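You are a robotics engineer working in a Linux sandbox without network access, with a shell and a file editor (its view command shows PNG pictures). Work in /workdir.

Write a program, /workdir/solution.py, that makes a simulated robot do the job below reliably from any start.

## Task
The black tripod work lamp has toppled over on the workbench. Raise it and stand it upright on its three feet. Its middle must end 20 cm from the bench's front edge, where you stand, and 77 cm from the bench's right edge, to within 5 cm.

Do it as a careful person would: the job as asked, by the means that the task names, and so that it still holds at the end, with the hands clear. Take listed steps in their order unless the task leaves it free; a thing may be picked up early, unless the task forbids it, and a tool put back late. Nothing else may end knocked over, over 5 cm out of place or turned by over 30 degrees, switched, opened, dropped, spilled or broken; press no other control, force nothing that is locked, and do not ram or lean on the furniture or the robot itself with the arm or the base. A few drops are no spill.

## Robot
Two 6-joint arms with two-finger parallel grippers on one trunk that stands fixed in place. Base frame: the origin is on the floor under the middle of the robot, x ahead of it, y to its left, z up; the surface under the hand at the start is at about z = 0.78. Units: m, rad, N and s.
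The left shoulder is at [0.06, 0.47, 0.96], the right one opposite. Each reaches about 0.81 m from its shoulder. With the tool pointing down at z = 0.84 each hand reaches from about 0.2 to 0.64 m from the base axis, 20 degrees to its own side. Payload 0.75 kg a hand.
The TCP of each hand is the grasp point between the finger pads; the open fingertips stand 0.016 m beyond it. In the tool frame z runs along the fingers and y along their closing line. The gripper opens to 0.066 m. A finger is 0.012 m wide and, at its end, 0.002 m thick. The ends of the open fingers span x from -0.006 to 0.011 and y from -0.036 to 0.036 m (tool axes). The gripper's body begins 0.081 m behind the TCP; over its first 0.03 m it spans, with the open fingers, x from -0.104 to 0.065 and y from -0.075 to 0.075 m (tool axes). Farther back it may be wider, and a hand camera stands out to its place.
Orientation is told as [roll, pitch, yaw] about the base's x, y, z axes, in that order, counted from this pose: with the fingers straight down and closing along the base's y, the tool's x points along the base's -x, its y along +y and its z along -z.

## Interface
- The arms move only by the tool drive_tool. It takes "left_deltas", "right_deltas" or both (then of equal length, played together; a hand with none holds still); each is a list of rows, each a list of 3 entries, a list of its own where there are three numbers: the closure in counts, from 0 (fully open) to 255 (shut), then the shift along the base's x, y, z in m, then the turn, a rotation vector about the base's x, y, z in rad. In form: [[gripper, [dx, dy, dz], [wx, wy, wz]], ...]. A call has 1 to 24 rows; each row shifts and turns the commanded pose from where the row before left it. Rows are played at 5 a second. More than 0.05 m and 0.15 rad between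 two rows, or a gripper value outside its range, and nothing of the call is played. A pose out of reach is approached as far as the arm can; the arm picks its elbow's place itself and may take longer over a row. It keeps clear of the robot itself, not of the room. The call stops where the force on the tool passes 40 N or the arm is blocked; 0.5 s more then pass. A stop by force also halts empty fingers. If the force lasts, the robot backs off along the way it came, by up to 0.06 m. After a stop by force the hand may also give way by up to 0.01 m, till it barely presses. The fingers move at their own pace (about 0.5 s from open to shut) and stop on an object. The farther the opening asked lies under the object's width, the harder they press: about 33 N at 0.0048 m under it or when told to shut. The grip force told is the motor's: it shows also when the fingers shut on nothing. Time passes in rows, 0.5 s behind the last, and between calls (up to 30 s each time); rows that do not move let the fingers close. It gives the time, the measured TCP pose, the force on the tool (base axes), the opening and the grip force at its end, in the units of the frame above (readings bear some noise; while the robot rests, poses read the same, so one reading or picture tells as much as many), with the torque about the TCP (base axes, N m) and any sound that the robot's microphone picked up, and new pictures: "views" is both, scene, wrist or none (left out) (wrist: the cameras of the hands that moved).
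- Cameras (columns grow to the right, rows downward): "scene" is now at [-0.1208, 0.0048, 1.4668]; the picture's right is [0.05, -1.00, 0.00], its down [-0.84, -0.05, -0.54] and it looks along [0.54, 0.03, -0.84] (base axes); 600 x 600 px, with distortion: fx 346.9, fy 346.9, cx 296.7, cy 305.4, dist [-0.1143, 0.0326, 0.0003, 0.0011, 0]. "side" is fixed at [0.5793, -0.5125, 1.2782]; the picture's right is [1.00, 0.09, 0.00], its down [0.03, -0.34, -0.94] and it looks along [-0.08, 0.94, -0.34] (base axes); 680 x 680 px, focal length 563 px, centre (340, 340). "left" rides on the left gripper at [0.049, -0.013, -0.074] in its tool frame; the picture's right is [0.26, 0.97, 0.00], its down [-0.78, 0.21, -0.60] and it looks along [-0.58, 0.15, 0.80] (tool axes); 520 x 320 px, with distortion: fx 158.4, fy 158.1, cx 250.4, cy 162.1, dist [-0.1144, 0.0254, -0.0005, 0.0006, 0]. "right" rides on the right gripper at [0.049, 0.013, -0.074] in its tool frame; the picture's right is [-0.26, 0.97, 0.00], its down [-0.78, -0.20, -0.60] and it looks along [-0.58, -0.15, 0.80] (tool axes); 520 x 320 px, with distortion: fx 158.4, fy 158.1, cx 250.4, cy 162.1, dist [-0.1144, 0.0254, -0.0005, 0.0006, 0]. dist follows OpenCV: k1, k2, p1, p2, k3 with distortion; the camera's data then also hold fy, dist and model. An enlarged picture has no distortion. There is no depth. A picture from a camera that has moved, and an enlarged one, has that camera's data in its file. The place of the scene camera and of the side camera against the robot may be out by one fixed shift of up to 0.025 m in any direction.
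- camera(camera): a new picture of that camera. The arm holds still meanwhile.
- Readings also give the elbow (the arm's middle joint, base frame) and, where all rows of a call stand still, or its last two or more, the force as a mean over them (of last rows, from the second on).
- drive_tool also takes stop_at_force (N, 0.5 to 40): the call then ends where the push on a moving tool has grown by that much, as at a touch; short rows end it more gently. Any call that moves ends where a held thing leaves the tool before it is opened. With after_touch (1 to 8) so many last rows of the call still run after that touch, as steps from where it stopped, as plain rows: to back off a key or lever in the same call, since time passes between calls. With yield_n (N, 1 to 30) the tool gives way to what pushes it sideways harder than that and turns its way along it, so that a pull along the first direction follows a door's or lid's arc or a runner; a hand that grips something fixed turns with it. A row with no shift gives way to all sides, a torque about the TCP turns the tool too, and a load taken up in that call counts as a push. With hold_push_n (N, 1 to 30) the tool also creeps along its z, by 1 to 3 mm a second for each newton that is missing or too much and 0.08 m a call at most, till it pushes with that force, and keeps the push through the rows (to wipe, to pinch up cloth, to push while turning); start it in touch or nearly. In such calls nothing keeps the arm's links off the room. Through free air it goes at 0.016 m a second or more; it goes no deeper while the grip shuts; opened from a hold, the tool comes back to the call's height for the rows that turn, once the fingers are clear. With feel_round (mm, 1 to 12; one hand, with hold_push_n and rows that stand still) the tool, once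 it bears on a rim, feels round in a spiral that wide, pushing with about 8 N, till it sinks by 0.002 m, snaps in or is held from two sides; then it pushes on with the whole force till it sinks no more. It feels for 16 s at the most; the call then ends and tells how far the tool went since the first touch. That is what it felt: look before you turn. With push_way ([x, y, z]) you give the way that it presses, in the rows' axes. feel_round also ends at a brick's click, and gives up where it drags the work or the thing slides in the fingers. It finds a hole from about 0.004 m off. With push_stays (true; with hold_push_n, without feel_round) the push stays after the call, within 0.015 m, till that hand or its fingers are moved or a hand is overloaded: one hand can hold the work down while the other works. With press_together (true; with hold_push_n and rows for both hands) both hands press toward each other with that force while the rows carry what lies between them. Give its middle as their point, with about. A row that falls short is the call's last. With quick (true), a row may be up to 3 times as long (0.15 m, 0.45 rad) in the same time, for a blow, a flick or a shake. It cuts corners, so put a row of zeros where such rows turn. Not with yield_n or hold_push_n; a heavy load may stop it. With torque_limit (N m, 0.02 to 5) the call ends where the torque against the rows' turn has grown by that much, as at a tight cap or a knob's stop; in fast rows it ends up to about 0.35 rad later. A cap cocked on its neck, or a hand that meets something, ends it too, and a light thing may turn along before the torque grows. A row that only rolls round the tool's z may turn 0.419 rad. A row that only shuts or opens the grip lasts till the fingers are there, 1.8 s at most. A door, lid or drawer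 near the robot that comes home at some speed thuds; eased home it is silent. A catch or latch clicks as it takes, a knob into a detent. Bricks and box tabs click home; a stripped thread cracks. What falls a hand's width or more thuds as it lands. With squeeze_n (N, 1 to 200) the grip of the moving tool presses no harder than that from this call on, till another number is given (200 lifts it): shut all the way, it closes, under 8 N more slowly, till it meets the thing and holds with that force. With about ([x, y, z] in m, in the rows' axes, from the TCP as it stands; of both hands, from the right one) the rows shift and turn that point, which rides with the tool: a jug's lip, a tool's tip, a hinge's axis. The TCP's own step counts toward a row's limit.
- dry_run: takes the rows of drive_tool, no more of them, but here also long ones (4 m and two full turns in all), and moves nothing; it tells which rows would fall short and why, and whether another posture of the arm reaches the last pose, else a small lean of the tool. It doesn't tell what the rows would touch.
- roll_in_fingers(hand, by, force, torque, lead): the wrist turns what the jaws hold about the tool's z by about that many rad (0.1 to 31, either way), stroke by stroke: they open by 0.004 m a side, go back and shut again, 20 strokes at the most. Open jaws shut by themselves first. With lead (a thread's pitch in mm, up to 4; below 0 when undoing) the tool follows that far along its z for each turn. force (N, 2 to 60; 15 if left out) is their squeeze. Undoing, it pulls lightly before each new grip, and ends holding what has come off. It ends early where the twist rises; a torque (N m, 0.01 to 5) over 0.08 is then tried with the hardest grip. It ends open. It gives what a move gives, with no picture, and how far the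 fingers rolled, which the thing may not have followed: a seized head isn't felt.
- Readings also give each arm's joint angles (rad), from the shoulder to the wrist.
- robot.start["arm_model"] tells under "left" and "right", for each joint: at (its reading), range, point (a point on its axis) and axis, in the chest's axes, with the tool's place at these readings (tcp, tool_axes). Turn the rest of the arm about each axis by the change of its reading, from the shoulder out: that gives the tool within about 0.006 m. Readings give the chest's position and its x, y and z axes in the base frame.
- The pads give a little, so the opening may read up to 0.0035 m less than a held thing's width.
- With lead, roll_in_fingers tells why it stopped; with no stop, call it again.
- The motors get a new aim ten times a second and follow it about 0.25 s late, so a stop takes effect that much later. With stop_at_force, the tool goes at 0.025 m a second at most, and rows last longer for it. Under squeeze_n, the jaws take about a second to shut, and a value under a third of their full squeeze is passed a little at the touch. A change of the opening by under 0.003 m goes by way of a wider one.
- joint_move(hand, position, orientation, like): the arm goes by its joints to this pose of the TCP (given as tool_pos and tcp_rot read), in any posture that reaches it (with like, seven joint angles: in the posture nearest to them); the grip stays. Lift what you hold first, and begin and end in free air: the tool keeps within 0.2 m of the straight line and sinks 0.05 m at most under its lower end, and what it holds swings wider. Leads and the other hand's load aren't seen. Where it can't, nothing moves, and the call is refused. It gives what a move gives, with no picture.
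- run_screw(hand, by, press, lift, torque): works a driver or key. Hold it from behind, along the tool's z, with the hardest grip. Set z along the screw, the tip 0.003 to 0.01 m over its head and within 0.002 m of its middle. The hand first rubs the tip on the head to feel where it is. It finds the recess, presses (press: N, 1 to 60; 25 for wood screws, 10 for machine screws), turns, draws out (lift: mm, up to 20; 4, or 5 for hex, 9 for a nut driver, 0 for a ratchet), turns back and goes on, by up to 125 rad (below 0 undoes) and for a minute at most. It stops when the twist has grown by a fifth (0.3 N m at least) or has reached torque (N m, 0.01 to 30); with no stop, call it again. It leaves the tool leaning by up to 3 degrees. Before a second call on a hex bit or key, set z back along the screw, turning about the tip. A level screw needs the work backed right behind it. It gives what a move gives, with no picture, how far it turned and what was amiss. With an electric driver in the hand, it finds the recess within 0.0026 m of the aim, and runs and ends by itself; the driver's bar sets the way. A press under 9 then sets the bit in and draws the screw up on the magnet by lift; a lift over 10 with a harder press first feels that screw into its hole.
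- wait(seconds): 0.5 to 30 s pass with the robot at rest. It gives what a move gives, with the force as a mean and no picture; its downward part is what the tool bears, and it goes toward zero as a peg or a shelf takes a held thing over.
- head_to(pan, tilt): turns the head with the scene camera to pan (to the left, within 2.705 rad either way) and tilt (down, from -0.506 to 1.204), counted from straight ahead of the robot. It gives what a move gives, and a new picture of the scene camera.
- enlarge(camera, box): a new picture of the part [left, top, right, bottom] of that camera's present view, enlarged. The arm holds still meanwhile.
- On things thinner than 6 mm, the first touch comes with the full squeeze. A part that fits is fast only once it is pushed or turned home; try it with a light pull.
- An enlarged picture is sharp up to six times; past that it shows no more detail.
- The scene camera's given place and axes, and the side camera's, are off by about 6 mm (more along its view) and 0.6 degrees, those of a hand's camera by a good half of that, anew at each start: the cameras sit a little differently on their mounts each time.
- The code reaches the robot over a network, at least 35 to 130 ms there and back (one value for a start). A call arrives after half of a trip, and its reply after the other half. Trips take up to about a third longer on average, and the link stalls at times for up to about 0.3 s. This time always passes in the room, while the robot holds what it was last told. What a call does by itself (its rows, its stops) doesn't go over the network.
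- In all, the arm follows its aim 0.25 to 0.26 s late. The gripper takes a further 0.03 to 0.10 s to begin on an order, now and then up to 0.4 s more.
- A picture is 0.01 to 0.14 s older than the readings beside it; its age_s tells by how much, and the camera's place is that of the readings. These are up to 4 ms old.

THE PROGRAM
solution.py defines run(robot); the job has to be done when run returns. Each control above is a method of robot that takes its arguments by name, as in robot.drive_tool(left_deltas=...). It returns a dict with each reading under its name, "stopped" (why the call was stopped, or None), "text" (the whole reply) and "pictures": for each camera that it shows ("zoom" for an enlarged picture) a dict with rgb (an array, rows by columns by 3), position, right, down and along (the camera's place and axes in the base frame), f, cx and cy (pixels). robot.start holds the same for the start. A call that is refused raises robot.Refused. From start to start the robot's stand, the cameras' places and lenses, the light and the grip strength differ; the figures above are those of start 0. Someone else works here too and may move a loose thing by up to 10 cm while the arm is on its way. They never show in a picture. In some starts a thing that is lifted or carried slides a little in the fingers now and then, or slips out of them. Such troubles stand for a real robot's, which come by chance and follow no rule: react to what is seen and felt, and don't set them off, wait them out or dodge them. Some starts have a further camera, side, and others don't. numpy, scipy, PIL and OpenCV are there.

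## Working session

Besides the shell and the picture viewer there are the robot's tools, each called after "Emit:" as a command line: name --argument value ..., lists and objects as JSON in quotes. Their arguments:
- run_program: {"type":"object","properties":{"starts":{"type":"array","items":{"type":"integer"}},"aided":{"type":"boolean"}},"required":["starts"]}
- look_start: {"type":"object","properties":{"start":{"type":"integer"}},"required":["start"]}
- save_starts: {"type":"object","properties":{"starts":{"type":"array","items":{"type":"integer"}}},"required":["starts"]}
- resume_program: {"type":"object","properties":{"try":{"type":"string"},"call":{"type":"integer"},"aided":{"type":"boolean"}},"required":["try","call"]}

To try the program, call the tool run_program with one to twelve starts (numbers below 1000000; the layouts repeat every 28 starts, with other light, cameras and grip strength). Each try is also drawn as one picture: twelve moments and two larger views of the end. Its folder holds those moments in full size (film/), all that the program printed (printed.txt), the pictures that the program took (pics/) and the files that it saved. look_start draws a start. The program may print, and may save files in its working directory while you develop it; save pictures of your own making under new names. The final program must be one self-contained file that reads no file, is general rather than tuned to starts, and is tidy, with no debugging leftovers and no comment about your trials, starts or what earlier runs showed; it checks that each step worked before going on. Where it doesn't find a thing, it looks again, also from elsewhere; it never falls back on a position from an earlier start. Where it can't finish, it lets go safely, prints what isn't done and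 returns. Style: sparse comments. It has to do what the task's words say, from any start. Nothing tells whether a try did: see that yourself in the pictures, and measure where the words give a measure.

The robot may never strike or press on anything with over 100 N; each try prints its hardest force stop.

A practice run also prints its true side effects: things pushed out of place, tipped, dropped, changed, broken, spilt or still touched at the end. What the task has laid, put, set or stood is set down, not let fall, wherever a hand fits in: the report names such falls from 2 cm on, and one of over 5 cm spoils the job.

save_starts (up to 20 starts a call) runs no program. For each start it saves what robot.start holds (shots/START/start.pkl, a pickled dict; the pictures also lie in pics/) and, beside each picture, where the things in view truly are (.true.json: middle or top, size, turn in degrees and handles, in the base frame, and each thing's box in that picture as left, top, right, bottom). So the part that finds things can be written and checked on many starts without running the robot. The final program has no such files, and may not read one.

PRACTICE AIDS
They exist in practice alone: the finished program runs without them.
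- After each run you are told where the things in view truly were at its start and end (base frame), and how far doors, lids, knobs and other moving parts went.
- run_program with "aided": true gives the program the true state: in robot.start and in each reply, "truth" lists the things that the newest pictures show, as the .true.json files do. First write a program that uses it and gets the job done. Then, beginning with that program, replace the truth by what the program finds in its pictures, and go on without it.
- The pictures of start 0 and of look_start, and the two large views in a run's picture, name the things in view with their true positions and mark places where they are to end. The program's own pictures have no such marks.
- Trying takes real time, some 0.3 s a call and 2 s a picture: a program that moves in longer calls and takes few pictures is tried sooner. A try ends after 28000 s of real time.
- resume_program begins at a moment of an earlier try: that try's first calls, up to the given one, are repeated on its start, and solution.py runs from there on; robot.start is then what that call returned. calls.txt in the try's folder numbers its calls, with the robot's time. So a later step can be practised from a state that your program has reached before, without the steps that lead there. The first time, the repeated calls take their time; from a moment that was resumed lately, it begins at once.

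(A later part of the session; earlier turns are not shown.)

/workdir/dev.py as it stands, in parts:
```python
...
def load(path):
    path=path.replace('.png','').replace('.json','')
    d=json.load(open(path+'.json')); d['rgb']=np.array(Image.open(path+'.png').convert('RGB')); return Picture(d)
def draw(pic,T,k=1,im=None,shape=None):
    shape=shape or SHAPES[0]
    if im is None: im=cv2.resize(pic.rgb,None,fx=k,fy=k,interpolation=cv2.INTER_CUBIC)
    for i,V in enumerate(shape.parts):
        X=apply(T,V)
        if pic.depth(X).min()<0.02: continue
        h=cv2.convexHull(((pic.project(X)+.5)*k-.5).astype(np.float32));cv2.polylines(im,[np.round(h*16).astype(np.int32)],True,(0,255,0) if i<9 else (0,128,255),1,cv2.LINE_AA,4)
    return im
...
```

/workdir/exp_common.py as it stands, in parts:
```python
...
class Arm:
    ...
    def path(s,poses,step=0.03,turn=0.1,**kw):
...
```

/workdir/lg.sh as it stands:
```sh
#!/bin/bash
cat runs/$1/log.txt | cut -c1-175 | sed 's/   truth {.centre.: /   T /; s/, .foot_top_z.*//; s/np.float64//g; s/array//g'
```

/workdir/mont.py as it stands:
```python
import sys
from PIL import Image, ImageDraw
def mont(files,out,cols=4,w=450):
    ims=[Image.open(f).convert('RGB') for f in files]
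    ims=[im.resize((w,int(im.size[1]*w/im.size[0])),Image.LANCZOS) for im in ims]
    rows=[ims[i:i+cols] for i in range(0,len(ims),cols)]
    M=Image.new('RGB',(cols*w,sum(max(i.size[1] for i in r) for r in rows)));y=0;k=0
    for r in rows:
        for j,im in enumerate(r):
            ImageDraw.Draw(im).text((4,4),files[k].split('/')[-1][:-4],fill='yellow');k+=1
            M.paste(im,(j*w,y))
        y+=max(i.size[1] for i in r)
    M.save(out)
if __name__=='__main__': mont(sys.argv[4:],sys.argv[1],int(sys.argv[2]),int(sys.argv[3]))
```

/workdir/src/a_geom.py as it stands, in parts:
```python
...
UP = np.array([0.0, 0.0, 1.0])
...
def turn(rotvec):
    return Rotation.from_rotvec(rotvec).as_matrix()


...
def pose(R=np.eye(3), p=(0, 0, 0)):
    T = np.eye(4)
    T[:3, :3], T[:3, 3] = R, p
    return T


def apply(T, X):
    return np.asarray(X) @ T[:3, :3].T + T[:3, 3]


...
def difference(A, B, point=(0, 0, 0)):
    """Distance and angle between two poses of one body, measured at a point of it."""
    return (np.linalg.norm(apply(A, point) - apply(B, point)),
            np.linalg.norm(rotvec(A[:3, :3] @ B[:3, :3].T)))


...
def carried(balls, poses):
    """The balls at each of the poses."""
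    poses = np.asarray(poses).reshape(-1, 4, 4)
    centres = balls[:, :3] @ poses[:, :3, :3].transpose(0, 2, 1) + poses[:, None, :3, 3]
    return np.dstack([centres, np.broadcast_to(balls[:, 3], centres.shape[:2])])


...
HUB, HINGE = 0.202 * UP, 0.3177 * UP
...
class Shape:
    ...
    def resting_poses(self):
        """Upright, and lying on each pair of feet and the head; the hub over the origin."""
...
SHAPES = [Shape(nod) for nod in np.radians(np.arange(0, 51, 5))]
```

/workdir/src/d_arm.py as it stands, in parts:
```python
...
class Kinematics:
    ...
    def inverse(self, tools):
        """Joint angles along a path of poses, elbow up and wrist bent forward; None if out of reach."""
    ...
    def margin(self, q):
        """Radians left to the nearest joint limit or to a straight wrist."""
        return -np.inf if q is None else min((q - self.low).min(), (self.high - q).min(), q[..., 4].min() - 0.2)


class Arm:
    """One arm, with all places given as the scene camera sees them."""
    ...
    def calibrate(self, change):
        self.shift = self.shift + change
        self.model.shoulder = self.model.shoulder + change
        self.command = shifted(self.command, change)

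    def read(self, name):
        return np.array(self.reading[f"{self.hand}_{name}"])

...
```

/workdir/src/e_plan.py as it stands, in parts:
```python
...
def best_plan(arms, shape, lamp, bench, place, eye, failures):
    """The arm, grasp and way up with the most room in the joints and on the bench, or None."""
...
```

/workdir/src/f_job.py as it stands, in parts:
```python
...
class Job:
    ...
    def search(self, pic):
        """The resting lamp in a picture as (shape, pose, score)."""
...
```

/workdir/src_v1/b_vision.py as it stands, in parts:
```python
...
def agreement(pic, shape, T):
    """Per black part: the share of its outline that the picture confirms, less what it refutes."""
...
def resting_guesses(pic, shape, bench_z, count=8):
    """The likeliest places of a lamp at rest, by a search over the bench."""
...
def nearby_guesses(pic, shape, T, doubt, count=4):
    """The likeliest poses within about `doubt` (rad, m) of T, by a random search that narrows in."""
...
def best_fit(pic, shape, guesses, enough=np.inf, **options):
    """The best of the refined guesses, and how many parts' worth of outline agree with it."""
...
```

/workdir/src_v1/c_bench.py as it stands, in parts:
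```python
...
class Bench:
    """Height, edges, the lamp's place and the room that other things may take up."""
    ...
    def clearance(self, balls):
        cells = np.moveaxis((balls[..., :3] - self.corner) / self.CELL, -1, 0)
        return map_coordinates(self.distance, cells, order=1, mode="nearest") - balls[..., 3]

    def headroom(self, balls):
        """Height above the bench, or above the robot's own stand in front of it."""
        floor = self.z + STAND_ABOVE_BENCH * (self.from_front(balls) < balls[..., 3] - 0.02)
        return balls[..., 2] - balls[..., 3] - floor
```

```bash
cd /workdir && grep -n "bench\|^miss\|^plan\|TROUBLE" runs/011_start*/log.txt | cut -c1-330; ./lg.sh 011_start1 | sed -n '150,200p'; cat runs/011_start1/printed.txt
```

```text
runs/011_start1/log.txt:5:bench 0.783299908891975 (array([ 0.9999983 , -0.00184329]), np.float64(0.19021844892758855)) (array([0.0013591 , 0.99999908]), np.float64(-0.6640718852577931)) [0.39041339 0.1053976 ]
runs/011_start1/log.txt:6:miss inf
runs/011_start1/log.txt:7:plan ('left', 4) [ 0.44 -0.27 -0.86] -1.0 [ 0.05 -1.   -0.  ] [[0.31, 0.26], [0.33, -0.04], [0.58, 0.12]]
runs/011_start1/log.txt:65:miss 0.030202738217544656
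runs/011_start1/log.txt:66:plan ('left', 19) [-0.21 -0.98  0.  ] 1.0 [-0.22 -0.98  0.  ] [[0.56, 0.1], [0.3, 0.23], [0.31, -0.06]]
runs/011_start1/log.txt:128:miss 0.029922477404285528
runs/011_start1/log.txt:129:plan ('left', 37) [-0.21 -0.98  0.  ] 1.0 [-0.21 -0.98 -0.  ] [[0.3, -0.04], [0.55, 0.12], [0.28, 0.26]]
runs/011_start1/log.txt:189:miss 0.003986689798090764
runs/011_start10/log.txt:5:bench 0.7919313144490426 (array([0.99995704, 0.00926958]), np.float64(0.1956689986493568)) (array([-0.00353539,  0.99999375]), np.float64(-0.6473777592386598)) [0.39453636 0.12401785]
runs/011_start10/log.txt:6:miss inf
runs/011_start10/log.txt:7:plan ('left', 4) [ 0.45 -0.26 -0.85] -1.0 [ 0.05 -1.    0.  ] [[0.32, 0.28], [0.33, -0.02], [0.58, 0.14]]
runs/011_start10/log.txt:65:miss 0.0017122845551026593
runs/011_start11/log.txt:5:bench 0.7851819953172018 (array([ 0.99999804, -0.00197791]), np.float64(0.23397827966560733)) (array([-0.00188487,  0.99999822]), np.float64(-0.6411647205034295)) [0.43423557 0.12965399]
runs/011_start11/log.txt:6:miss inf
runs/011_start11/log.txt:7:plan ('left', 4) [ 0.44 -0.26 -0.86] -1.0 [ 0.05 -1.    0.  ] [[0.35, 0.28], [0.37, -0.01], [0.62, 0.15]]
runs/011_start11/log.txt:64:miss 0.006206855396087991
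runs/011_start3/log.txt:5:bench 0.7786525744261843 (array([0.99994291, 0.01068555]), np.float64(0.22708475359372673)) (array([-0.01359987,  0.99990752]), np.float64(-0.6026791676628999)) [0.42525915 0.17312031]
runs/011_start3/log.txt:6:miss inf
runs/011_start3/log.txt:7:plan ('left', 4) [ 0.44 -0.26 -0.86] -1.0 [ 0.06 -1.    0.  ] [[0.34, 0.33], [0.36, 0.03], [0.61, 0.19]]
runs/011_start3/log.txt:79:miss 0.005913008088703971
runs/011_start5/log.txt:5:bench 0.7807376057887878 (array([0.99999554, 0.00298561]), np.float64(0.23696584906738422)) (array([-0.00734436,  0.99997303]), np.float64(-0.6424654010739386)) [0.43657744 0.13074451]
runs/011_start5/log.txt:6:miss inf
runs/011_start5/log.txt:7:plan ('left', 4) [ 0.43 -0.26 -0.86] -1.0 [ 0.06 -1.    0.  ] [[0.36, 0.28], [0.37, -0.01], [0.62, 0.15]]
runs/011_start5/log.txt:44:TROUBLE the left arm was stopped or fell short
runs/011_start5/log.txt:54:miss inf
runs/011_start5/log.txt:55:plan ('left', 48) [ 0.7  -0.6  -0.39] -1.0 [-0.24 -0.97 -0.  ] [[0.31, 0.25], [0.43, -0.03], [0.6, 0.21]]
runs/011_start5/log.txt:62:TROUBLE the hand's camera does not show the lamp where it was
runs/011_start5/log.txt:71:miss inf
runs/011_start5/log.txt:72:plan ('left', 49) [ 0.7  -0.6  -0.39] 1.0 [-0.24 -0.97  0.  ] [[0.31, 0.25], [0.43, -0.03], [0.6, 0.21]]
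runs/011_start5/log.txt:129:miss 0.008514077301283117
runs/011_start9/log.txt:5:bench 0.7917813690041418 (array([0.99995855, 0.00910511]), np.float64(0.2623238217661468)) (array([-0.01322786,  0.99991251]), np.float64(-0.5988819667101869)) [0.46072924 0.177228  ]
runs/011_start9/log.txt:6:miss inf
runs/011_start9/log.txt:7:plan ('left', 4) [ 0.44 -0.26 -0.86] -1.0 [ 0.23 -0.97 -0.  ] [[0.35, 0.31], [0.42, 0.02], [0.64, 0.23]]
runs/011_start9/log.txt:64:miss 0.0020810929387441745
  t 188.8 l [0.393 0.084 0.998] err [  1.  -1. -30.] [ 2.  3. -0.] lead [ 1. -2. 30.] [-3. -4. -0.] F [ -0.  -0. -16.] w 0.0396 q [0.4 0.5 1.8 1.7 1.4 0.9] 
   T [0.359, 0.081, 0.954], 'yaw': 145.0, 'tilt': 3
look [1.  0.  1.  1.  0.  1.  0.4 0.6 0.1] 5.1 hub [0.398 0.087 0.995] d [ 5.  0. -2.] [-1.  1. -0.] lean 3.8 nod 30.0 low -0.002
  t 190.9 l [0.396 0.082 1.04 ] err [ 3. -1. -0.] [-0.  0. -0.] lead [-2. -0. 30.] [-3. -4.  0.] F [  0.  -0. -17.] w 0.0396 q [0.4 0.4 1.8 1.7 1.4 1. ] 
   T [0.362, 0.079, 0.997], 'yaw': 145.0, 'tilt': 2
look [1.  0.4 1.  1.  0.  1.  0.4 0.4 0. ] 5.2 hub [0.398 0.086 1.039] d [-3. -0.  3.] [-0. -1.  0.] lean 2.7 nod 30.0 low 0.046
  t 193.9 l [0.386 0.09  1.026] err [ 1. -1.  5.] [ 0. -1.  0.] lead [-3.  1. 25.] [-3. -3. -0.] F [ 15.  -9. -14.] w 0.0396 q [0.4 0.4 1.8 1.7 1.4 0.9] 
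   T [0.355, 0.086, 0.981], 'yaw': 145.0, 'tilt': 1
look [1.  0.6 1.  1.  0.  1.  0.3 0.4 0.1] 5.4 hub [0.389 0.093 1.025] d [ 0.  0. -0.] [ 0.  0. -0.] lean 0.3 nod 30.0 low 0.039
  t 196.6 l [0.38  0.097 1.022] err [-0. -0.  1.] [ 0. -0. -0.] lead [-3.  1. 25.] [-3. -3. -0.] F [ 15.  -8. -14.] w 0.0396 q [0.4 0.4 1.9 1.7 1.4 0.9] 
   T [0.348, 0.093, 0.977], 'yaw': 145.0, 'tilt': 1
look [ 1.   0.7  1.   1.   0.1  1.   0.3  0.3 -0. ] 5.4 hub [0.382 0.1   1.021] d [-1.  0. -0.] [ 0. -0.  0.] lean 0.3 nod 30.0 low 0.035
  t 199.4 l [0.378 0.103 1.024] err [1. 0. 2.] [-0.  0.  0.] lead [-4.  0. 23.] [-3. -3. -0.] F [ 16.  -8. -15.] w 0.0396 q [0.4 0.4 1.9 1.7 1.4 0.9] 
   T [0.346, 0.1, 0.978], 'yaw': 145.0, 'tilt': 0
look [1.  0.8 1.  1.  0.1 1.  0.3 0.3 0. ] 5.5 hub [0.38  0.107 1.022] d [-0.  0.  0.] [ 0. -0.  0.] lean 0.3 nod 30.0 low 0.036
  t 202.2 l [0.372 0.11  1.025] err [-1.  0.  3.] [-0. -0.  0.] lead [-3. -0. 20.] [-3. -3. -0.] F [ 14.  -6. -14.] w 0.0396 q [0.4 0.4 1.9 1.7 1.4 0.9] 
   T [0.34, 0.106, 0.979], 'yaw': 145.0, 'tilt': 0
look [1.  0.9 1.  1.  0.1 1.  0.3 0.1 0.1] 5.4 hub [0.374 0.113 1.023] d [-0.  0. -0.] [ 0. -0. -0.] lean 0.3 nod 30.0 low 0.037
  t 203.9 l [0.371 0.11  1.026] err [-2.  1. 14.] [-1. -2.  0.] lead [-0. -1.  6.] [-2. -1. -0.] F [-1. -2. -2.] w 0.0396 q [0.4 0.4 1.9 1.7 1.5 0.8] 
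   T [0.34, 0.107, 0.98], 'yaw': 145.0, 'tilt': 2
look [1.  1.  1.  1.  0.2 1.  0.4 0.  0. ] 5.5 hub [0.373 0.114 1.024] d [-0.  0. -0.] [ 0. -0. -0.] lean 1.9 nod 30.0 low 0.034
  t 206.9 l [0.37  0.111 1.002] err [-1.  1.  2.] [ 0. -0. -0.] lead [ 0. -2.  4.] [-2. -0. -0.] F [ 2. -1. -0.] w 0.0396 q [0.4 0.4 1.9 1.7 1.5 0.8] 
  t 208.1 l [0.37  0.111 0.994] err [-0.  0. -1.] [-0.  0. -0.] lead [ 1. -2.  4.] [-2. -0. -0.] F [ 2. -2. -1.] w 0.0396 q [0.4 0.4 1.9 1.7 1.5 0.7] 
  t 209.3 l [0.371 0.111 0.993] err [ 1. -0.  5.] [-1.  0.  0.] lead [-0. -2. -1.] [-2. -1. -1.] F [ 3. -4.  4.] w 0.0396 q [0.4 0.4 1.9 1.7 1.5 0.7] 
  t 210.4 l [0.373 0.111 0.992] err [ 2. -0.  6.] [-1.  0.  0.] lead [-2. -2. -7.] [-1. -1. -1.] F [-0. -1.  8.] w 0.0396 q [0.4 0.4 1.9 1.7 1.5 0.7] 
  t 211.6 l [0.375 0.111 0.991] err [2. 0. 6.] [-1.  0.  0.] lead [ -4.  -2. -13.] [-0. -2. -1.] F [ 0. -2. 12.] w 0.0395 q [0.4 0.5 1.9 1.8 1.5 0.7] 
  t 212.6 l [0.378 0.112 0.989] err [ 3.  1. -2.] [1. 1. 1.] lead [-3. -1.  2.] [-1. -1. -1.] F [12. -6. -3.] w 0.0395 q [0.4 0.5 2.  1.8 1.5 0.7] 
   T [0.345, 0.109, 0.943], 'yaw': 145.0, 'tilt': 0
look [1.  1.  1.  1.  0.1 1.  0.4 0.2 0. ] 5.7 hub [0.379 0.116 0.986] d [-1.  0. -1.] [ 2.  0. -2.] lean 0.3 nod 30.0 low -0.0
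  t 214.8 l [0.378 0.112 0.989] err [ 0. -0.  0.] [0. 0. 0.] lead [0. 0. 0.] [-0. -0. -0.] F [12. -7. -1.] w 0.0397 q [0.4 0.5 2.  1.8 1.5 0.7] 
  t 217.2 l [0.378 0.112 0.989] err [-0.  0. -0.] [ 0.  0. -0.] lead [0. 0. 0.] [-0. -0. -0.] F [-1.  1. -0.] w 0.0655 q [0.4 0.5 2.  1.8 1.5 0.7] 
  t 219.8 l [0.399 0.221 0.99 ] err [ 1.  1. -6.] [1. 2. 1.] lead [-1. -1.  6.] [-1. -2. -1.] F [ 3. -1. -6.] w 0.0655 q [0.1 0.4 2.  1.6 1.7 0.8] 
   T [0.345, 0.109, 0.943], 'yaw': 145.0, 'tilt': 0
look [1.  0.9 1.  1.  0.1 1.  0.7 0.3 0. ] 6.0 hub [0.378 0.116 0.986] d [-0.  0.  0.] [-0. -0.  0.] lean 0.2 nod 30.0 low 0.0
  way 20 0.093 0.2
  t 226.7 l [0.392 0.366 1.333] err [  61. -123.  175.] [-44. -38.  18.] lead [-4. -2. -5.] [ 1. -0. -0.] F [ 3. -0.  5.] w 0.0655 q [-0.1 -0.3  1.3  0.6  1.4  0.4] 
  t 229.1 l [0.332 0.488 1.174] err [ 2. -0. 15.] [-0. -0. -2.] lead [-3. -0. -9.] [ 1.  1. -0.] F [ 1. -0.  5.] w 0.0655 q [-0.1 -0.2  1.4  0.   1.9 -0.1] 
   T [0.345, 0.109, 0.943], 'yaw': 145.0, 'tilt': 0
look [1.  0.9 1.  1.  0.1 1.  0.7 0.3 0. ] 6.0 hub [0.378 0.116 0.986] d [-0.  2. -0.] [-1. -0. -0.] lean 0.2 nod 30.0 low 0.0
miss 0.003986689798090764
Done: the lamp stands 0.4 cm from its place.
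```

View /workdir/runs/011_start1/film.png

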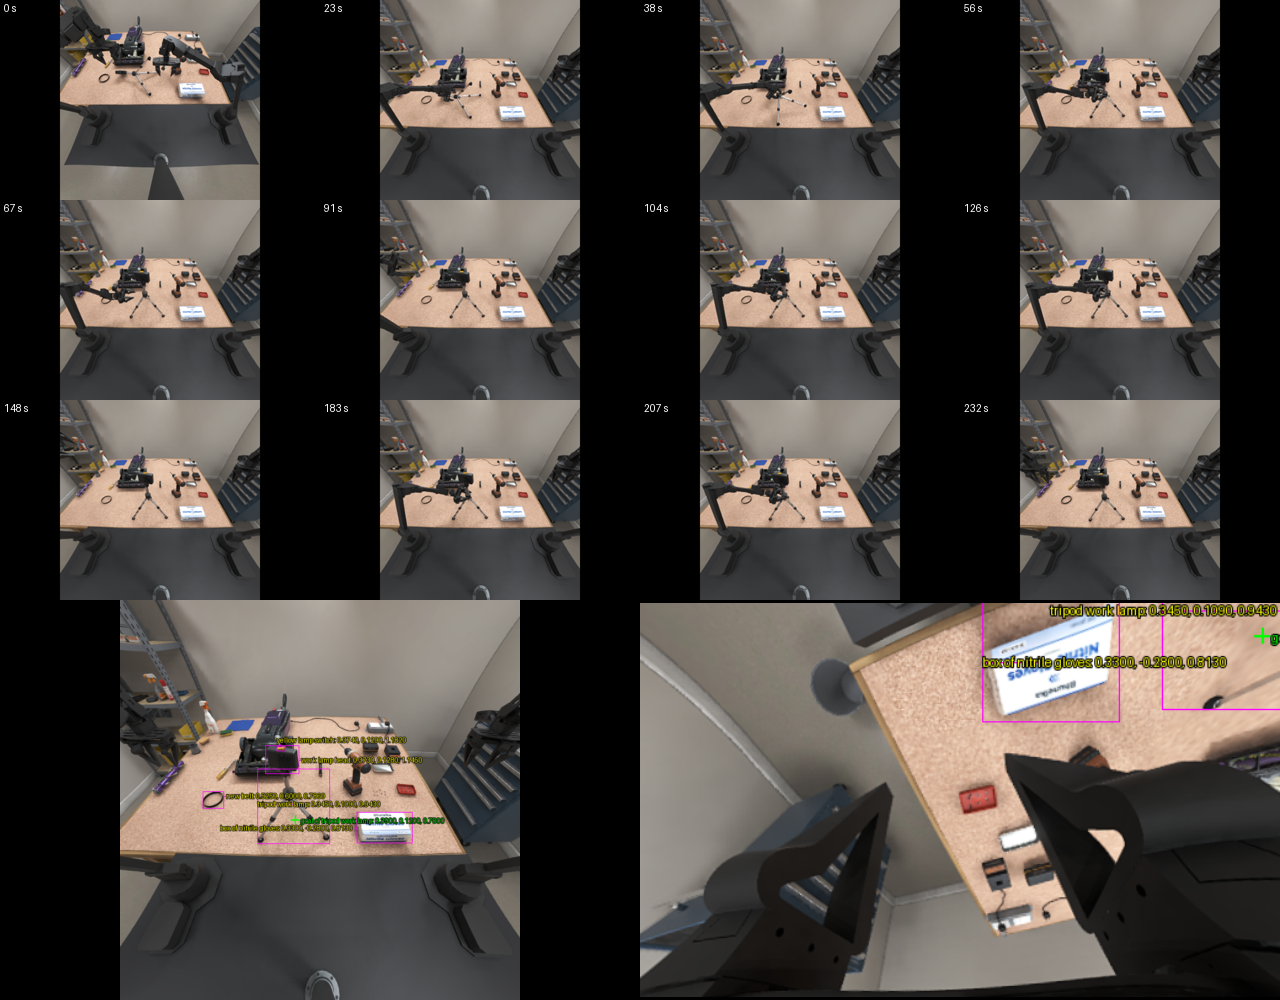

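```bash
cd /workdir; sed -n '30,75p' runs/011_start5/log.txt | cut -c1-420 | sed 's/   truth {.centre.: /   T /; s/, .foot_top_z.*//; s/np.float64//g; s/array//g'; cat runs/011_start5/printed.txt; sed -n '25,50p' runs/011_start5/calls.txt | cut -c1-200
```

```text
look [1.  1.  1.  0.  1.  1.  0.4 0.1 0.6] 6.1 hub [0.539 0.251 0.896] d [-0. -1. -0.] [-0.  0. -0.] lean 98.0 nod 0.0 low 0.036
  t 36.9 l [0.518 0.21  0.922] err [10.  5. 13.] [-4.  1.  4.] lead [ -0. -10.  26.] [-0. -3. -5.] F [ 7. -4.  3.] w 0.0004 q [0.5 0.4 1.6 0.3 0.7 0.9] stopped in row 12 (left hand): the held thing left the tool; the commanded pose is now the measured one
time: 36.9
left_tool_pos: [0.5234, 0.1897, 0.9164]
left_tcp_rot: [-0.523, -0.033, 0.619]
left_force: [7.0, -4.1, 3.4]
left_wrist_torque: [0.05, 0.32, -0.12]
left_grip_width: 0.0004
left_finger_force: 18.6
left_joint angles: [0.468, 0.414, 0.0, 1.574, 0.33, 0.698, 0.871]
left_elbow: [0.2138, 0.3884, 1.2101]
right_tool_pos: [0.3289, -0.501, 1.1685]
right_tcp_rot: [0.022, -0.005, -0.005]
right_force:
TROUBLE the left arm was stopped or fell short
  t 37.6 l [0.518 0.21  0.922] err [ 0.  0. -0.] [0. 0. 0.] lead [-0. -0.  0.] [-0. -0. -0.] F [ 7. -4.  4.] w 0.0004 q [0.5 0.4 1.6 0.3 0.7 0.9] 
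  t 39.4 l [0.519 0.212 0.922] err [1. 1. 0.] [-0.  0.  0.] lead [-1. -1. -0.] [ 0. -0. -0.] F [-2. -1.  2.] w 0.0658 q [0.5 0.4 1.6 0.3 0.7 0.9] 
  t 42.0 l [0.485 0.252 1.015] err [  1.  -3. -12.] [ 0.  1. -0.] lead [-1.  1. 12.] [-0. -1. -0.] F [ 7. -4. -4.] w 0.0658 q [0.4 0.2 1.6 0.3 0.9 0.9] 
   T [0.541, 0.164, 0.856], 'yaw': -18.0, 'tilt': 98
look [1.  0.8 1.  1.  0.8 1.  1.  0.  0.5] 7.1 hub [0.53  0.227 0.854] d [ -9. -24. -43.] [ -1.  -2. -20.] lean 98.2 nod 0.0 low 0.001
  way 15 0.099 0.15
  t 47.3 l [0.331 0.522 1.174] err [6. 2. 9.] [-2.  1. -1.] lead [-7. -0.  3.] [ 1. -1. -0.] F [-1. -1. -9.] w 0.0658 q [-0.1 -0.2  1.4  0.   1.9 -0.1] 
   T [0.541, 0.164, 0.856], 'yaw': -18.0, 'tilt': 98
look [1.  0.9 0.9 1.  0.9 1.  1.  0.  0.5] 7.3 hub [0.529 0.227 0.854] d [-0.  0.  1.] [ 0. -0.  0.] lean 98.2 nod 0.0 low 0.001
miss inf
plan ('left', 48) [ 0.7  -0.6  -0.39] -1.0 [-0.24 -0.97 -0.  ] [[0.31, 0.25], [0.43, -0.03], [0.6, 0.21]]
  way 33 0.082 0.37
  t 58.1 l [0.426 0.269 1.055] err [ -1. -47. 144.] [ -2. -22. -29.] lead [-2. -2. -8.] [ 1.  0. -0.] F [2. 2. 6.] w 0.0658 q [ 0.1 -0.   2.2  1.8  1.  -0.8] 
  t 60.5 l [0.423 0.316 0.923] err [-4.  1. 13.] [ 1. -0.  2.] lead [-4. -1. -9.] [ 1.  1. -1.] F [4. 0. 5.] w 0.0658 q [ 0.3  0.1  2.5  2.6  0.7 -1.1] 
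   T [0.541, 0.164, 0.856], 'yaw': -18.0, 'tilt': 98
look [1.  0.9 1.  1.  0.9 1.  1.  0.  0.6] 7.3 hub [0.53  0.227 0.854] d [ 0. -0. -0.] [-0.  0. -0.] lean 98.2 nod 0.0 low 0.001
 wrist [ 0.   0.   0.   0.  -0.1  0.8 -0.6  0.1 -0.6] -0.4 off [ 12.  14. 157.] [2. 5. 1.]
TROUBLE the hand's camera does not show the lamp where it was
  t 63.1 l [0.422 0.317 0.921] err [-1.  1. -2.] [0. 0. 0.] lead [-3. -2. -8.] [ 1.  1. -1.] F [3. 2. 4.] w 0.0658 q [ 0.3  0.1  2.5  2.6  0.7 -1.1] 
   T [0.541, 0.164, 0.856], 'yaw': -18.0, 'tilt': 98
look [1.  0.9 1.  1.  0.9 1.  1.  0.  0.6] 7.3 hub [0.53  0.227 0.854] d [-0. -0.  0.] [ 0. -0. -0.] lean 98.2 nod 0.0 low 0.001
  way 33 0.105 0.33
  t 69.3 l [0.361 0.363 1.089] err [  37. -158.  -76.] [-40.  -3. -19.] lead [-3.  0.  5.] [ 1. -2. -0.] F [ 0. -2. -9.] w 0.0658 q [-0.  -0.1  1.8  0.7  1.6 -0.4] 
  t 71.7 l [0.328 0.518 1.155] err [  3.  -2. -11.] [-1.  2. -1.] lead [-6.  1.  3.] [ 2. -1.  0.] F [ 0. -1. -9.] w 0.0658 q [-0.1 -0.2  1.5  0.   1.9 -0.1] 
   T [0.541, 0.164, 0.856], 'yaw': -18.0, 'tilt': 98
look [1.  0.9 0.9 1.  0.9 1.  1.  0.  0.5] 7.3 hub [0.53  0.227 0.854] d [-0.  0.  1.] [ 0. -0.  0.] lean 98.2 nod 0.0 low 0.001
miss inf
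plan ('left', 49) [ 0.7  -0.6  -0.39] 1.0 [-0.24 -0.97  0.  ] [[0.31, 0.25], [0.43, -0.03], [0.6, 0.21]]
  way 33 0.082 0.37
  t 82.7 l [0.412 0.266 1.061] err [-16. -50. 150.] [ 34. -70. -53.] lead [-3. -1. -7.] [-1.  0. -1.] F [4. 1. 4.] w 0.0658 q [ 0.1 -0.   2.2  1.6  1.1  1.4] 
  t 87.8 l [0.424 0.317 0.922] err [-3.  1. 12.] [-1. -0. -2.] lead [-2. -1. -9.] [-0. -1.  1.] F [4. 0. 5.] w 0.0658 q [0.2 0.1 2.5 2.4 0.8 2.1] 
Trying again: the left arm was stopped or fell short.
Trying again: the hand's camera does not show the lamp where it was.
Done: the lamp stands 0.9 cm from its place.
25 42.0 s drive_tool
26 42.0 s enlarge
27 47.3 s drive_tool
28 48.4 s head_to
29 49.6 s enlarge
30 58.1 s drive_tool
31 60.5 s drive_tool
32 60.5 s enlarge
33 61.9 s camera
34 63.1 s drive_tool
35 63.1 s enlarge
36 69.3 s drive_tool
37 71.7 s drive_tool
38 72.8 s head_to
39 74.0 s enlarge
40 82.7 s drive_tool
41 87.8 s drive_tool
42 87.9 s enlarge
43 88.8 s camera
44 91.4 s drive_tool
45 91.5 s camera
46 94.0 s drive_tool
47 94.1 s camera
48 95.9 s drive_tool
49 95.9 s camera
50 97.6 s drive_tool
```

View /workdir/runs/011_start5/film.png

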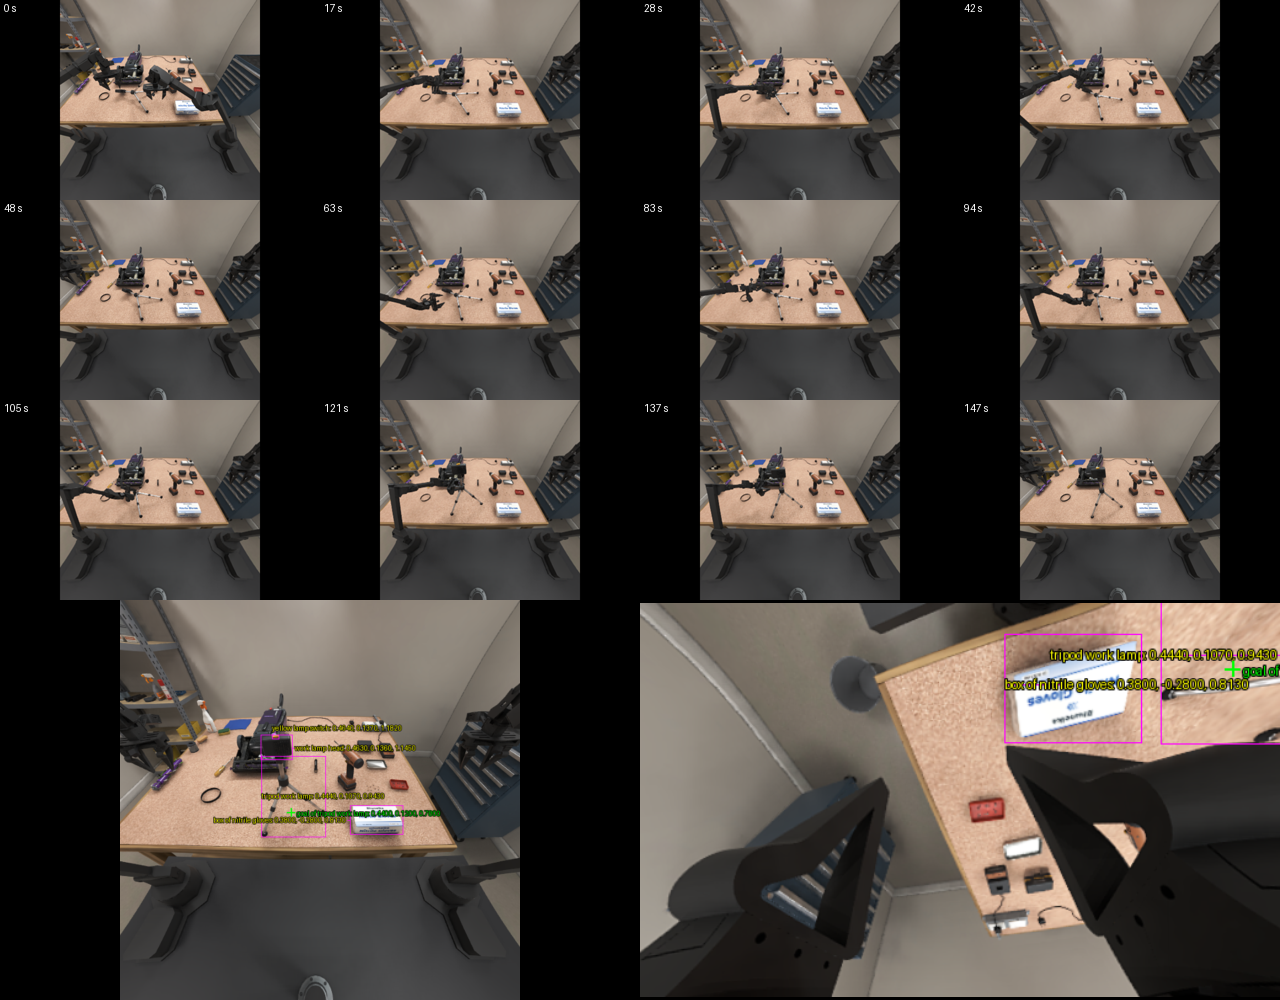

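```bash
cd /workdir && ls runs/011_start5/pics | sed -n '1,200p' | grep png | tr '\n' ' '; python mont.py v/m.png 2 1040 runs/011_start5/pics/033_left.png runs/011_start5/pics/043_left.png; cat runs/011_start5/pics/033_left.json | head -50 | tr -d ' \n'
```

```text
000_left.png 000_right.png 000_scene.png 000_side.png 003_scene.png 004_zoom.png 007_zoom.png 008_left.png 010_left.png 013_left.png 015_left.png 017_left.png 020_zoom.png 022_zoom.png 024_zoom.png 031_zoom.png 034_scene.png 035_zoom.png 039_zoom.png 040_left.png 042_zoom.png 047_scene.png 048_zoom.png 053_zoom.png 054_left.png 056_left.png 059_left.png 061_left.png 063_left.png 066_zoom.png 068_zoom.png 070_zoom.png 073_zoom.png 076_zoom.png 078_zoom.png 081_zoom.png 083_zoom.png 091_zoom.png 096_zoom.png 098_scene.png 099_zoom.png Traceback (most recent call last):
  File "/workdir/mont.py", line 14, in <module>
    if __name__=='__main__': mont(sys.argv[4:],sys.argv[1],int(sys.argv[2]),int(sys.argv[3]))
                             ~~~~^^^^^^^^^^^^^^^^^^^^^^^^^^^^^^^^^^^^^^^^^^^^^^^^^^^^^^^^^^^^
  File "/workdir/mont.py", line 4, in mont
    ims=[Image.open(f).convert('RGB') for f in files]
         ~~~~~~~~~~^^^
    fp = builtins.open(filename, "rb")
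FileNotFoundError: [Errno 2] No such file or directory: 'runs/011_start5/pics/033_left.png'
cat: runs/011_start5/pics/033_left.json: No such file or directory
```

View /workdir/v/m.png

```text
The path /workdir/v/m.png does not exist. Please provide a valid path.
```

```bash
cd /workdir && cat > t10.py <<'E'
from dev import *
r='runs/011_start5/pics/'
z=load(r+'039_zoom')
T,s=best_fit(z,SHAPES[0],resting_guesses(load(r+'034_scene'),SHAPES[0],0.78))
print(s,apply(T,HUB))
ims=[]
for n in ('040_left','054_left'):
    p=load(r+n); p.position+=np.array([-0.005,0.02,0.006])
    ims.append(draw(p,T,2))
    for doubt in ((0.08,0.02),(0.12,0.035)):
        U,s=best_fit(p,SHAPES[0],[T,*nearby_guesses(p,SHAPES[0],T,doubt)],doubt=doubt)
        print(n,doubt,s,agreement(p,SHAPES[0],U),difference(U,T,HUB), apply(U,HUB)-apply(T,HUB))
    ims.append(draw(p,U,2))
Image.fromarray(np.vstack([np.hstack(ims[:2]),np.hstack(ims[2:])])).resize((1560,960)).save('v/m.png')
E
python t10.py; grep -n shift runs/011_start5/log.txt
```

```text
7.460935784972296 [0.531 0.227 0.853]
040_left (0.08, 0.02) 1.1142857142857143 [0.    0.    0.    0.    0.    0.714 0.2   0.    0.2  ] (np.float64(0.031037121265780038), np.float64(0.22312057218339493)) [-0.011 -0.028  0.009]
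040_left (0.12, 0.035) 1.2109523809523808 [0.    0.    0.    0.    0.    0.714 0.25  0.067 0.18 ] (np.float64(0.03145617312321089), np.float64(0.22735353952753876)) [-0.009 -0.029  0.007]
054_left (0.08, 0.02) 2.9434065934065936 [0.808 1.    0.107 0.429 0.    0.    0.6   0.    0.   ] (np.float64(0.017841866918318464), np.float64(0.18424959830189572)) [-0.003 -0.013  0.012]
054_left (0.12, 0.035) 2.9265998707175176 [0.808 1.    0.107 0.353 0.    0.    0.6   0.059 0.   ] (np.float64(0.017748799889963578), np.float64(0.1847152477155578)) [-0.004 -0.013  0.012]
24: shift [-0.0054  0.0205  0.0058]
90: shift [-0.0093  0.0242 -0.0027]
```

View /workdir/v/m.png

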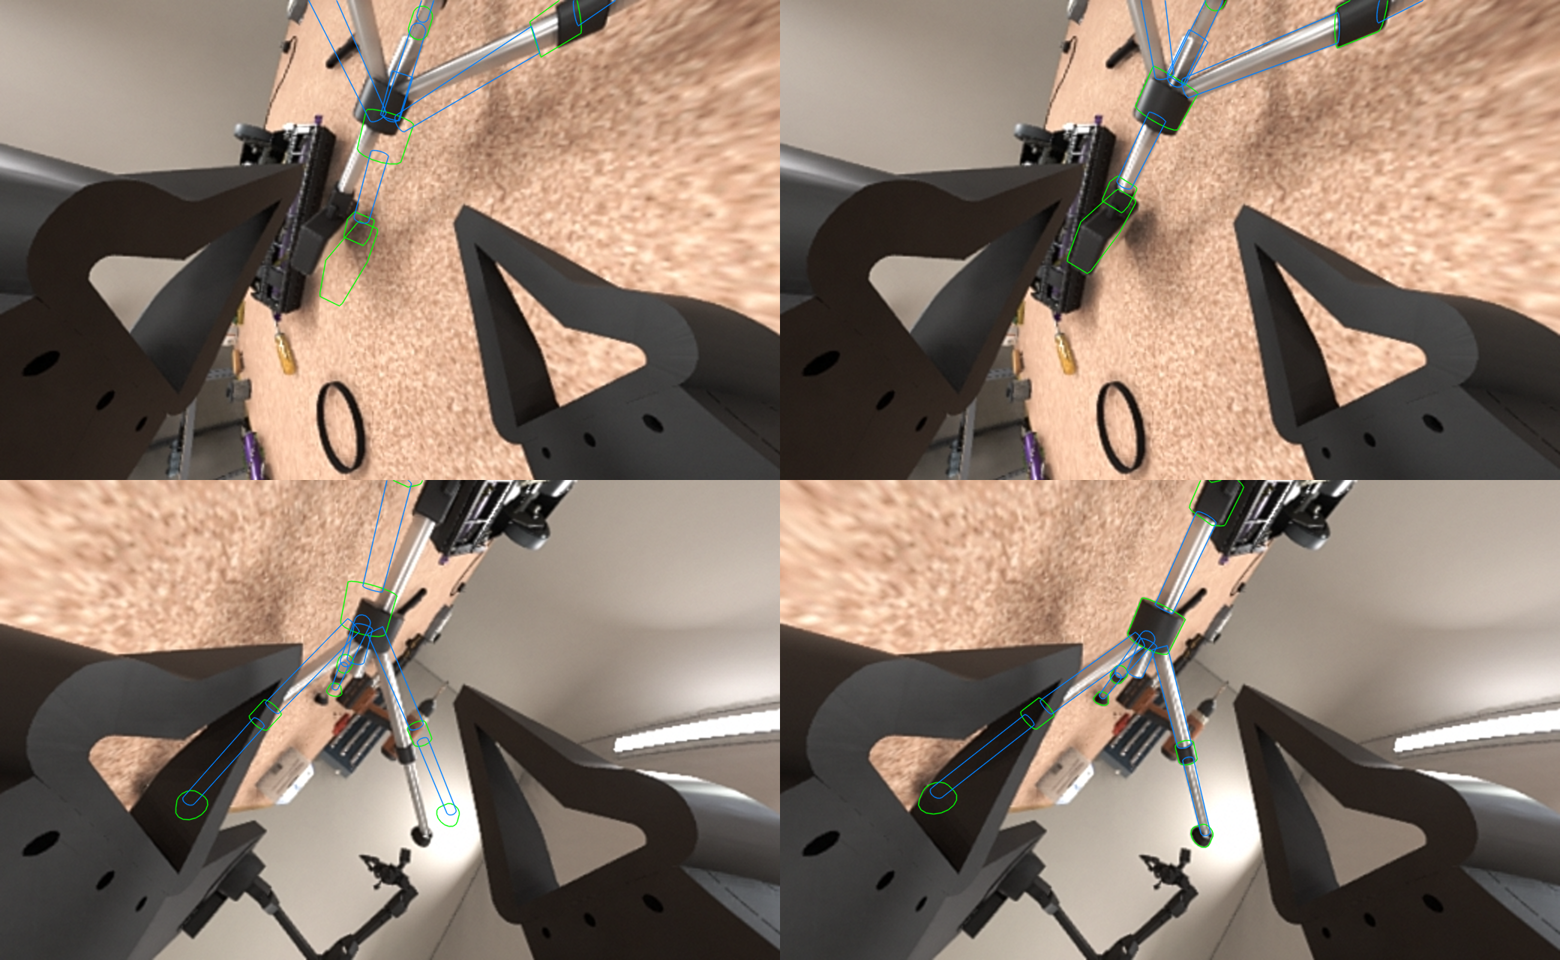

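```bash
cd /workdir && cat t7.py; nproc; free -g | head -2
```

```text
from dev import *
class R: start=pickle.load(open('shots/3/start.pkl','rb'))
arms=[Arm(R,'left'),Arm(R,'right')];sh=SHAPES[0]
z,f,r,D,T=pickle.load(open('bench0.pkl','rb'));B=Bench(z,f,r);B.distance=D
eye=np.array([-0.12,0,1.467])
for d in ([0.015,0.013,-0.006],[0.065,0.063,-0.006],[0.015,0.063,-0.006],[-0.01,-0.01,-0.006]):
    arms=[Arm(R,'left'),Arm(R,'right')]
    for a in arms: a.calibrate(np.array(d))
    t=time.time();p=best_plan(arms,sh,T,B,B.goal,eye,Counter());q=p.arm.model.inverse(p.path@p.grasp)
    print(round(time.time()-t,1),p.name,(T@p.grasp)[:3,2],p.grasp[2,0],(p.path[-1]@p.grasp)[:3,2],q[0].round(1),q[-1].round(1),round(p.arm.model.margin(q),2))
2
               total        used        free      shared  buff/cache   available
Mem:               3           0           3           0           0           3
```

```bash
cd /workdir && cat > t11.py <<'E'
from dev import *
import sys
class R: start=pickle.load(open('shots/3/start.pkl','rb'))
sh=SHAPES[0]
z,f,r,D,T0=pickle.load(open('bench0.pkl','rb'));B=Bench(z,f,r);B.distance=D
eye=np.array([-0.12,0,1.467])
arms=[Arm(R,'left'),Arm(R,'right')]
for a in arms: a.calibrate(np.array([0.015,0.013,-0.006]))
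rests=sh.resting_poses()
print(B.goal, apply(T0,HUB))
xy=[float(v) for v in sys.argv[1].split(',')]
for k in (0,1):
  for yaw in range(0,360,30):
    if k==0 and yaw>=120: continue
    T=rests[k]
    head=np.arctan2(*(T[:3,2][[1,0]])) if k else 0
    T=pose(turn((np.radians(yaw)-head)*UP),[*xy,z])@T
    balls=carried(sh.balls,T)
    t=time.time();p=best_plan(arms,sh,T,B,B.goal,eye,Counter())
    print(k,yaw,'room',B.clearance(balls).min().round(3),'head',B.headroom(balls).min().round(3),round(time.time()-t,1),None if p is None else (p.name,(T@p.grasp)[:3,2].round(2),(p.path[-1]@p.grasp)[:3,2].round(2),round(p.arm.model.margin(p.arm.model.inverse(p.path@p.grasp)),2)),flush=True)
E
(OMP_NUM_THREADS=1 python t11.py 0.5,0.2 > v/c1.txt &  OMP_NUM_THREADS=1 python t11.py 0.45,0.1 > v/c2.txt; wait); cat v/c1.txt v/c2.txt
```

```text
[0.456 0.188] [0.567 0.304 0.848]
0 0 room 0.111 head -0.008 3.0 (('left', 19), array([ 0.54, -0.84,  0.  ]), array([-0.12, -0.99,  0.  ]), np.float64(0.71))
0 30 room 0.144 head -0.008 1.6 (('left', 13), array([ 0.65, -0.76,  0.  ]), array([-0.17, -0.99,  0.  ]), np.float64(0.48))
0 60 room 0.145 head -0.008 3.7 (('left', 16), array([ 1.  , -0.08,  0.  ]), array([ 1.  , -0.08,  0.  ]), np.float64(0.52))
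0 90 room 0.086 head -0.008 2.4 (('left', 1), array([ 0.05, -1.  ,  0.  ]), array([-0.12, -0.99,  0.  ]), np.float64(0.7))
1 0 room 0.082 head -0.0 1.6 (('left', 0), array([-0.1 , -0.71, -0.7 ]), array([-0.09, -1.  , -0.  ]), np.float64(0.64))
1 30 room 0.066 head -0.06 1.6 (('left', 51), array([ 0.37, -0.79, -0.49]), array([-0.17, -0.98,  0.  ]), np.float64(0.48))
1 60 room 0.068 head -0.0 0.8 (('left', 4), array([ 0.37, -0.36, -0.86]), array([-0.34, -0.94, -0.  ]), np.float64(0.27))
1 90 room 0.053 head -0.0 1.8 (('left', 4), array([ 0.5 , -0.13, -0.86]), array([ 0.87,  0.5 , -0.  ]), np.float64(0.33))
1 120 room 0.053 head -0.0 1.7 (('left', 5), array([ 0.5 ,  0.14, -0.86]), array([0.77, 0.64, 0.  ]), np.float64(0.42))
1 150 room 0.042 head -0.0 2.0 (('left', 11), array([-0.26, -0.66, -0.7 ]), array([-0.26, -0.97, -0.  ]), np.float64(0.47))
1 180 room 0.02 head -0.0 1.8 (('left', 15), array([ 0.07, -0.87, -0.49]), array([-0.17, -0.98, -0.  ]), np.float64(0.68))
1 210 room 0.088 head -0.0 2.6 (('left', 17), array([ 0.51, -0.77, -0.38]), array([-0.22, -0.98, -0.  ]), np.float64(0.53))
1 240 room 0.005 head -0.0 2.9 (('left', 6), array([ 0.5 , -0.14, -0.86]), array([ 0.5 , -0.87,  0.  ]), np.float64(0.32))
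1 270 room 0.086 head -0.0 2.9 (('left', 14), array([ 0.87,  0.07, -0.49]), array([ 0.98, -0.17, -0.  ]), np.float64(0.39))
1 300 room 0.101 head -0.0 2.8 (('left', 8), array([ 0.47,  0.41, -0.78]), array([ 1.  , -0.04, -0.  ]), np.float64(0.52))
1 330 room 0.119 head -0.06 0.6 None
[0.456 0.188] [0.567 0.304 0.848]
0 0 room 0.051 head -0.008 2.0 (('left', 17), array([ 0.43, -0.9 ,  0.  ]), array([-0.25, -0.97,  0.  ]), np.float64(0.58))
0 30 room 0.069 head -0.008 2.3 (('left', 9), array([ 0.43, -0.9 ,  0.  ]), array([ 0.58, -0.81,  0.  ]), np.float64(0.55))
0 60 room 0.077 head -0.008 2.9 (('left', 3), array([-0.33, -0.94,  0.  ]), array([-0.17, -0.99,  0.  ]), np.float64(0.6))
0 90 room 0.039 head -0.008 2.4 (('left', 53), array([-0.08, -1.  ,  0.  ]), array([-0.08, -1.  ,  0.  ]), np.float64(0.73))
1 0 room 0.079 head -0.06 1.1 (('left', 0), array([-0.1 , -0.71, -0.7 ]), array([ 0.09, -1.  , -0.  ]), np.float64(0.59))
1 30 room -0.01 head -0.06 0.6 None
1 60 room -0.015 head -0.06 0.6 None
1 90 room -0.009 head -0.0 1.7 (('left', 5), array([ 0.5 , -0.13, -0.86]), array([ 0.77,  0.64, -0.  ]), np.float64(0.27))
1 120 room -0.015 head -0.0 2.1 (('left', 7), array([-0.37, -0.36, -0.86]), array([ 0.64, -0.77,  0.  ]), np.float64(0.41))
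1 150 room 0.032 head -0.0 1.2 (('left', 15), array([-0.37, -0.79, -0.49]), array([-0.34, -0.94, -0.  ]), np.float64(0.48))
1 180 room 0.012 head -0.0 2.0 (('left', 15), array([ 0.07, -0.87, -0.49]), array([-0.17, -0.98, -0.  ]), np.float64(0.55))
1 210 room 0.074 head -0.0 2.1 (('left', 17), array([ 0.51, -0.77, -0.38]), array([-0.22, -0.98, -0.  ]), np.float64(0.38))
1 240 room 0.021 head -0.0 2.9 (('left', 6), array([ 0.5 , -0.14, -0.86]), array([ 0.34, -0.94,  0.  ]), np.float64(0.44))
1 270 room 0.02 head -0.0 2.9 (('left', 14), array([ 0.87,  0.07, -0.49]), array([ 0.98, -0.17, -0.  ]), np.float64(0.35))
1 300 room 0.037 head -0.06 0.6 (('left', 6), array([ 0.37,  0.36, -0.86]), array([-0., -1., -0.]), np.float64(0.41))
1 330 room 0.057 head -0.06 0.4 None
```

```bash
cd /workdir && cat > t12.py <<'E'
# dataset of hover wrist pictures with the scene-fitted lamp
from dev import *
import re
out=[]
for run in sorted(glob.glob('runs/01[01]_*')):
    names=sorted(os.path.basename(f)[:-4] for f in glob.glob(run+'/pics/*.png') if not os.path.basename(f).startswith('000'))
    log=open(run+'/log.txt').read()
    z=float(re.search(r'^bench (\S+)',log,re.M).group(1))
    shifts=[np.array([float(v) for v in m.split()]) for m in re.findall(r'^ shift \[(.*)\]',log,re.M)]
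    scene=None;k=0
    for i,n in enumerate(names):
        if n.endswith('scene'): scene=n;seen=False
        if n.endswith(('left','right')) and not seen and names[i-1].endswith('zoom'):
            seen=True
            T,s=best_fit(load(f'{run}/pics/{scene}'),SHAPES[0],resting_guesses(load(f'{run}/pics/{scene}'),SHAPES[0],z))
            T,s=best_fit(load(f'{run}/pics/{names[i-1]}'),SHAPES[0],[T])
            sh=np.array([0,0,z-0.78]) if k==0 else shifts[0]
            k+=1
            out.append((f'{run}/pics/{n}',T,sh));print(run,n,round(s,1),flush=True)
pickle.dump(out,open('hover.pkl','wb'))
E
python t12.py
```

```text
runs/010_start1 007_left 7.7
runs/010_start2 007_left 7.4
runs/010_start2 092_left 5.3
runs/010_start2 112_left 5.4
runs/010_start2 131_left 5.3
runs/010_start2 149_left 5.3
runs/010_start2 166_left 5.3
runs/010_start2 184_left 5.3
runs/010_start2 202_left 5.3
runs/010_start3 007_left 7.6
runs/010_start3 087_left 7.0
runs/010_start3 144_left 7.0
runs/010_start4 008_left 7.5
runs/010_start5 007_left 7.4Traceback (most recent call last):
  File "/workdir/t12.py", line 17, in <module>
    sh=np.array([0,0,z-0.78]) if k==0 else shifts[0]
                                           ~~~~~~^^^
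IndexError: list index out of range
```

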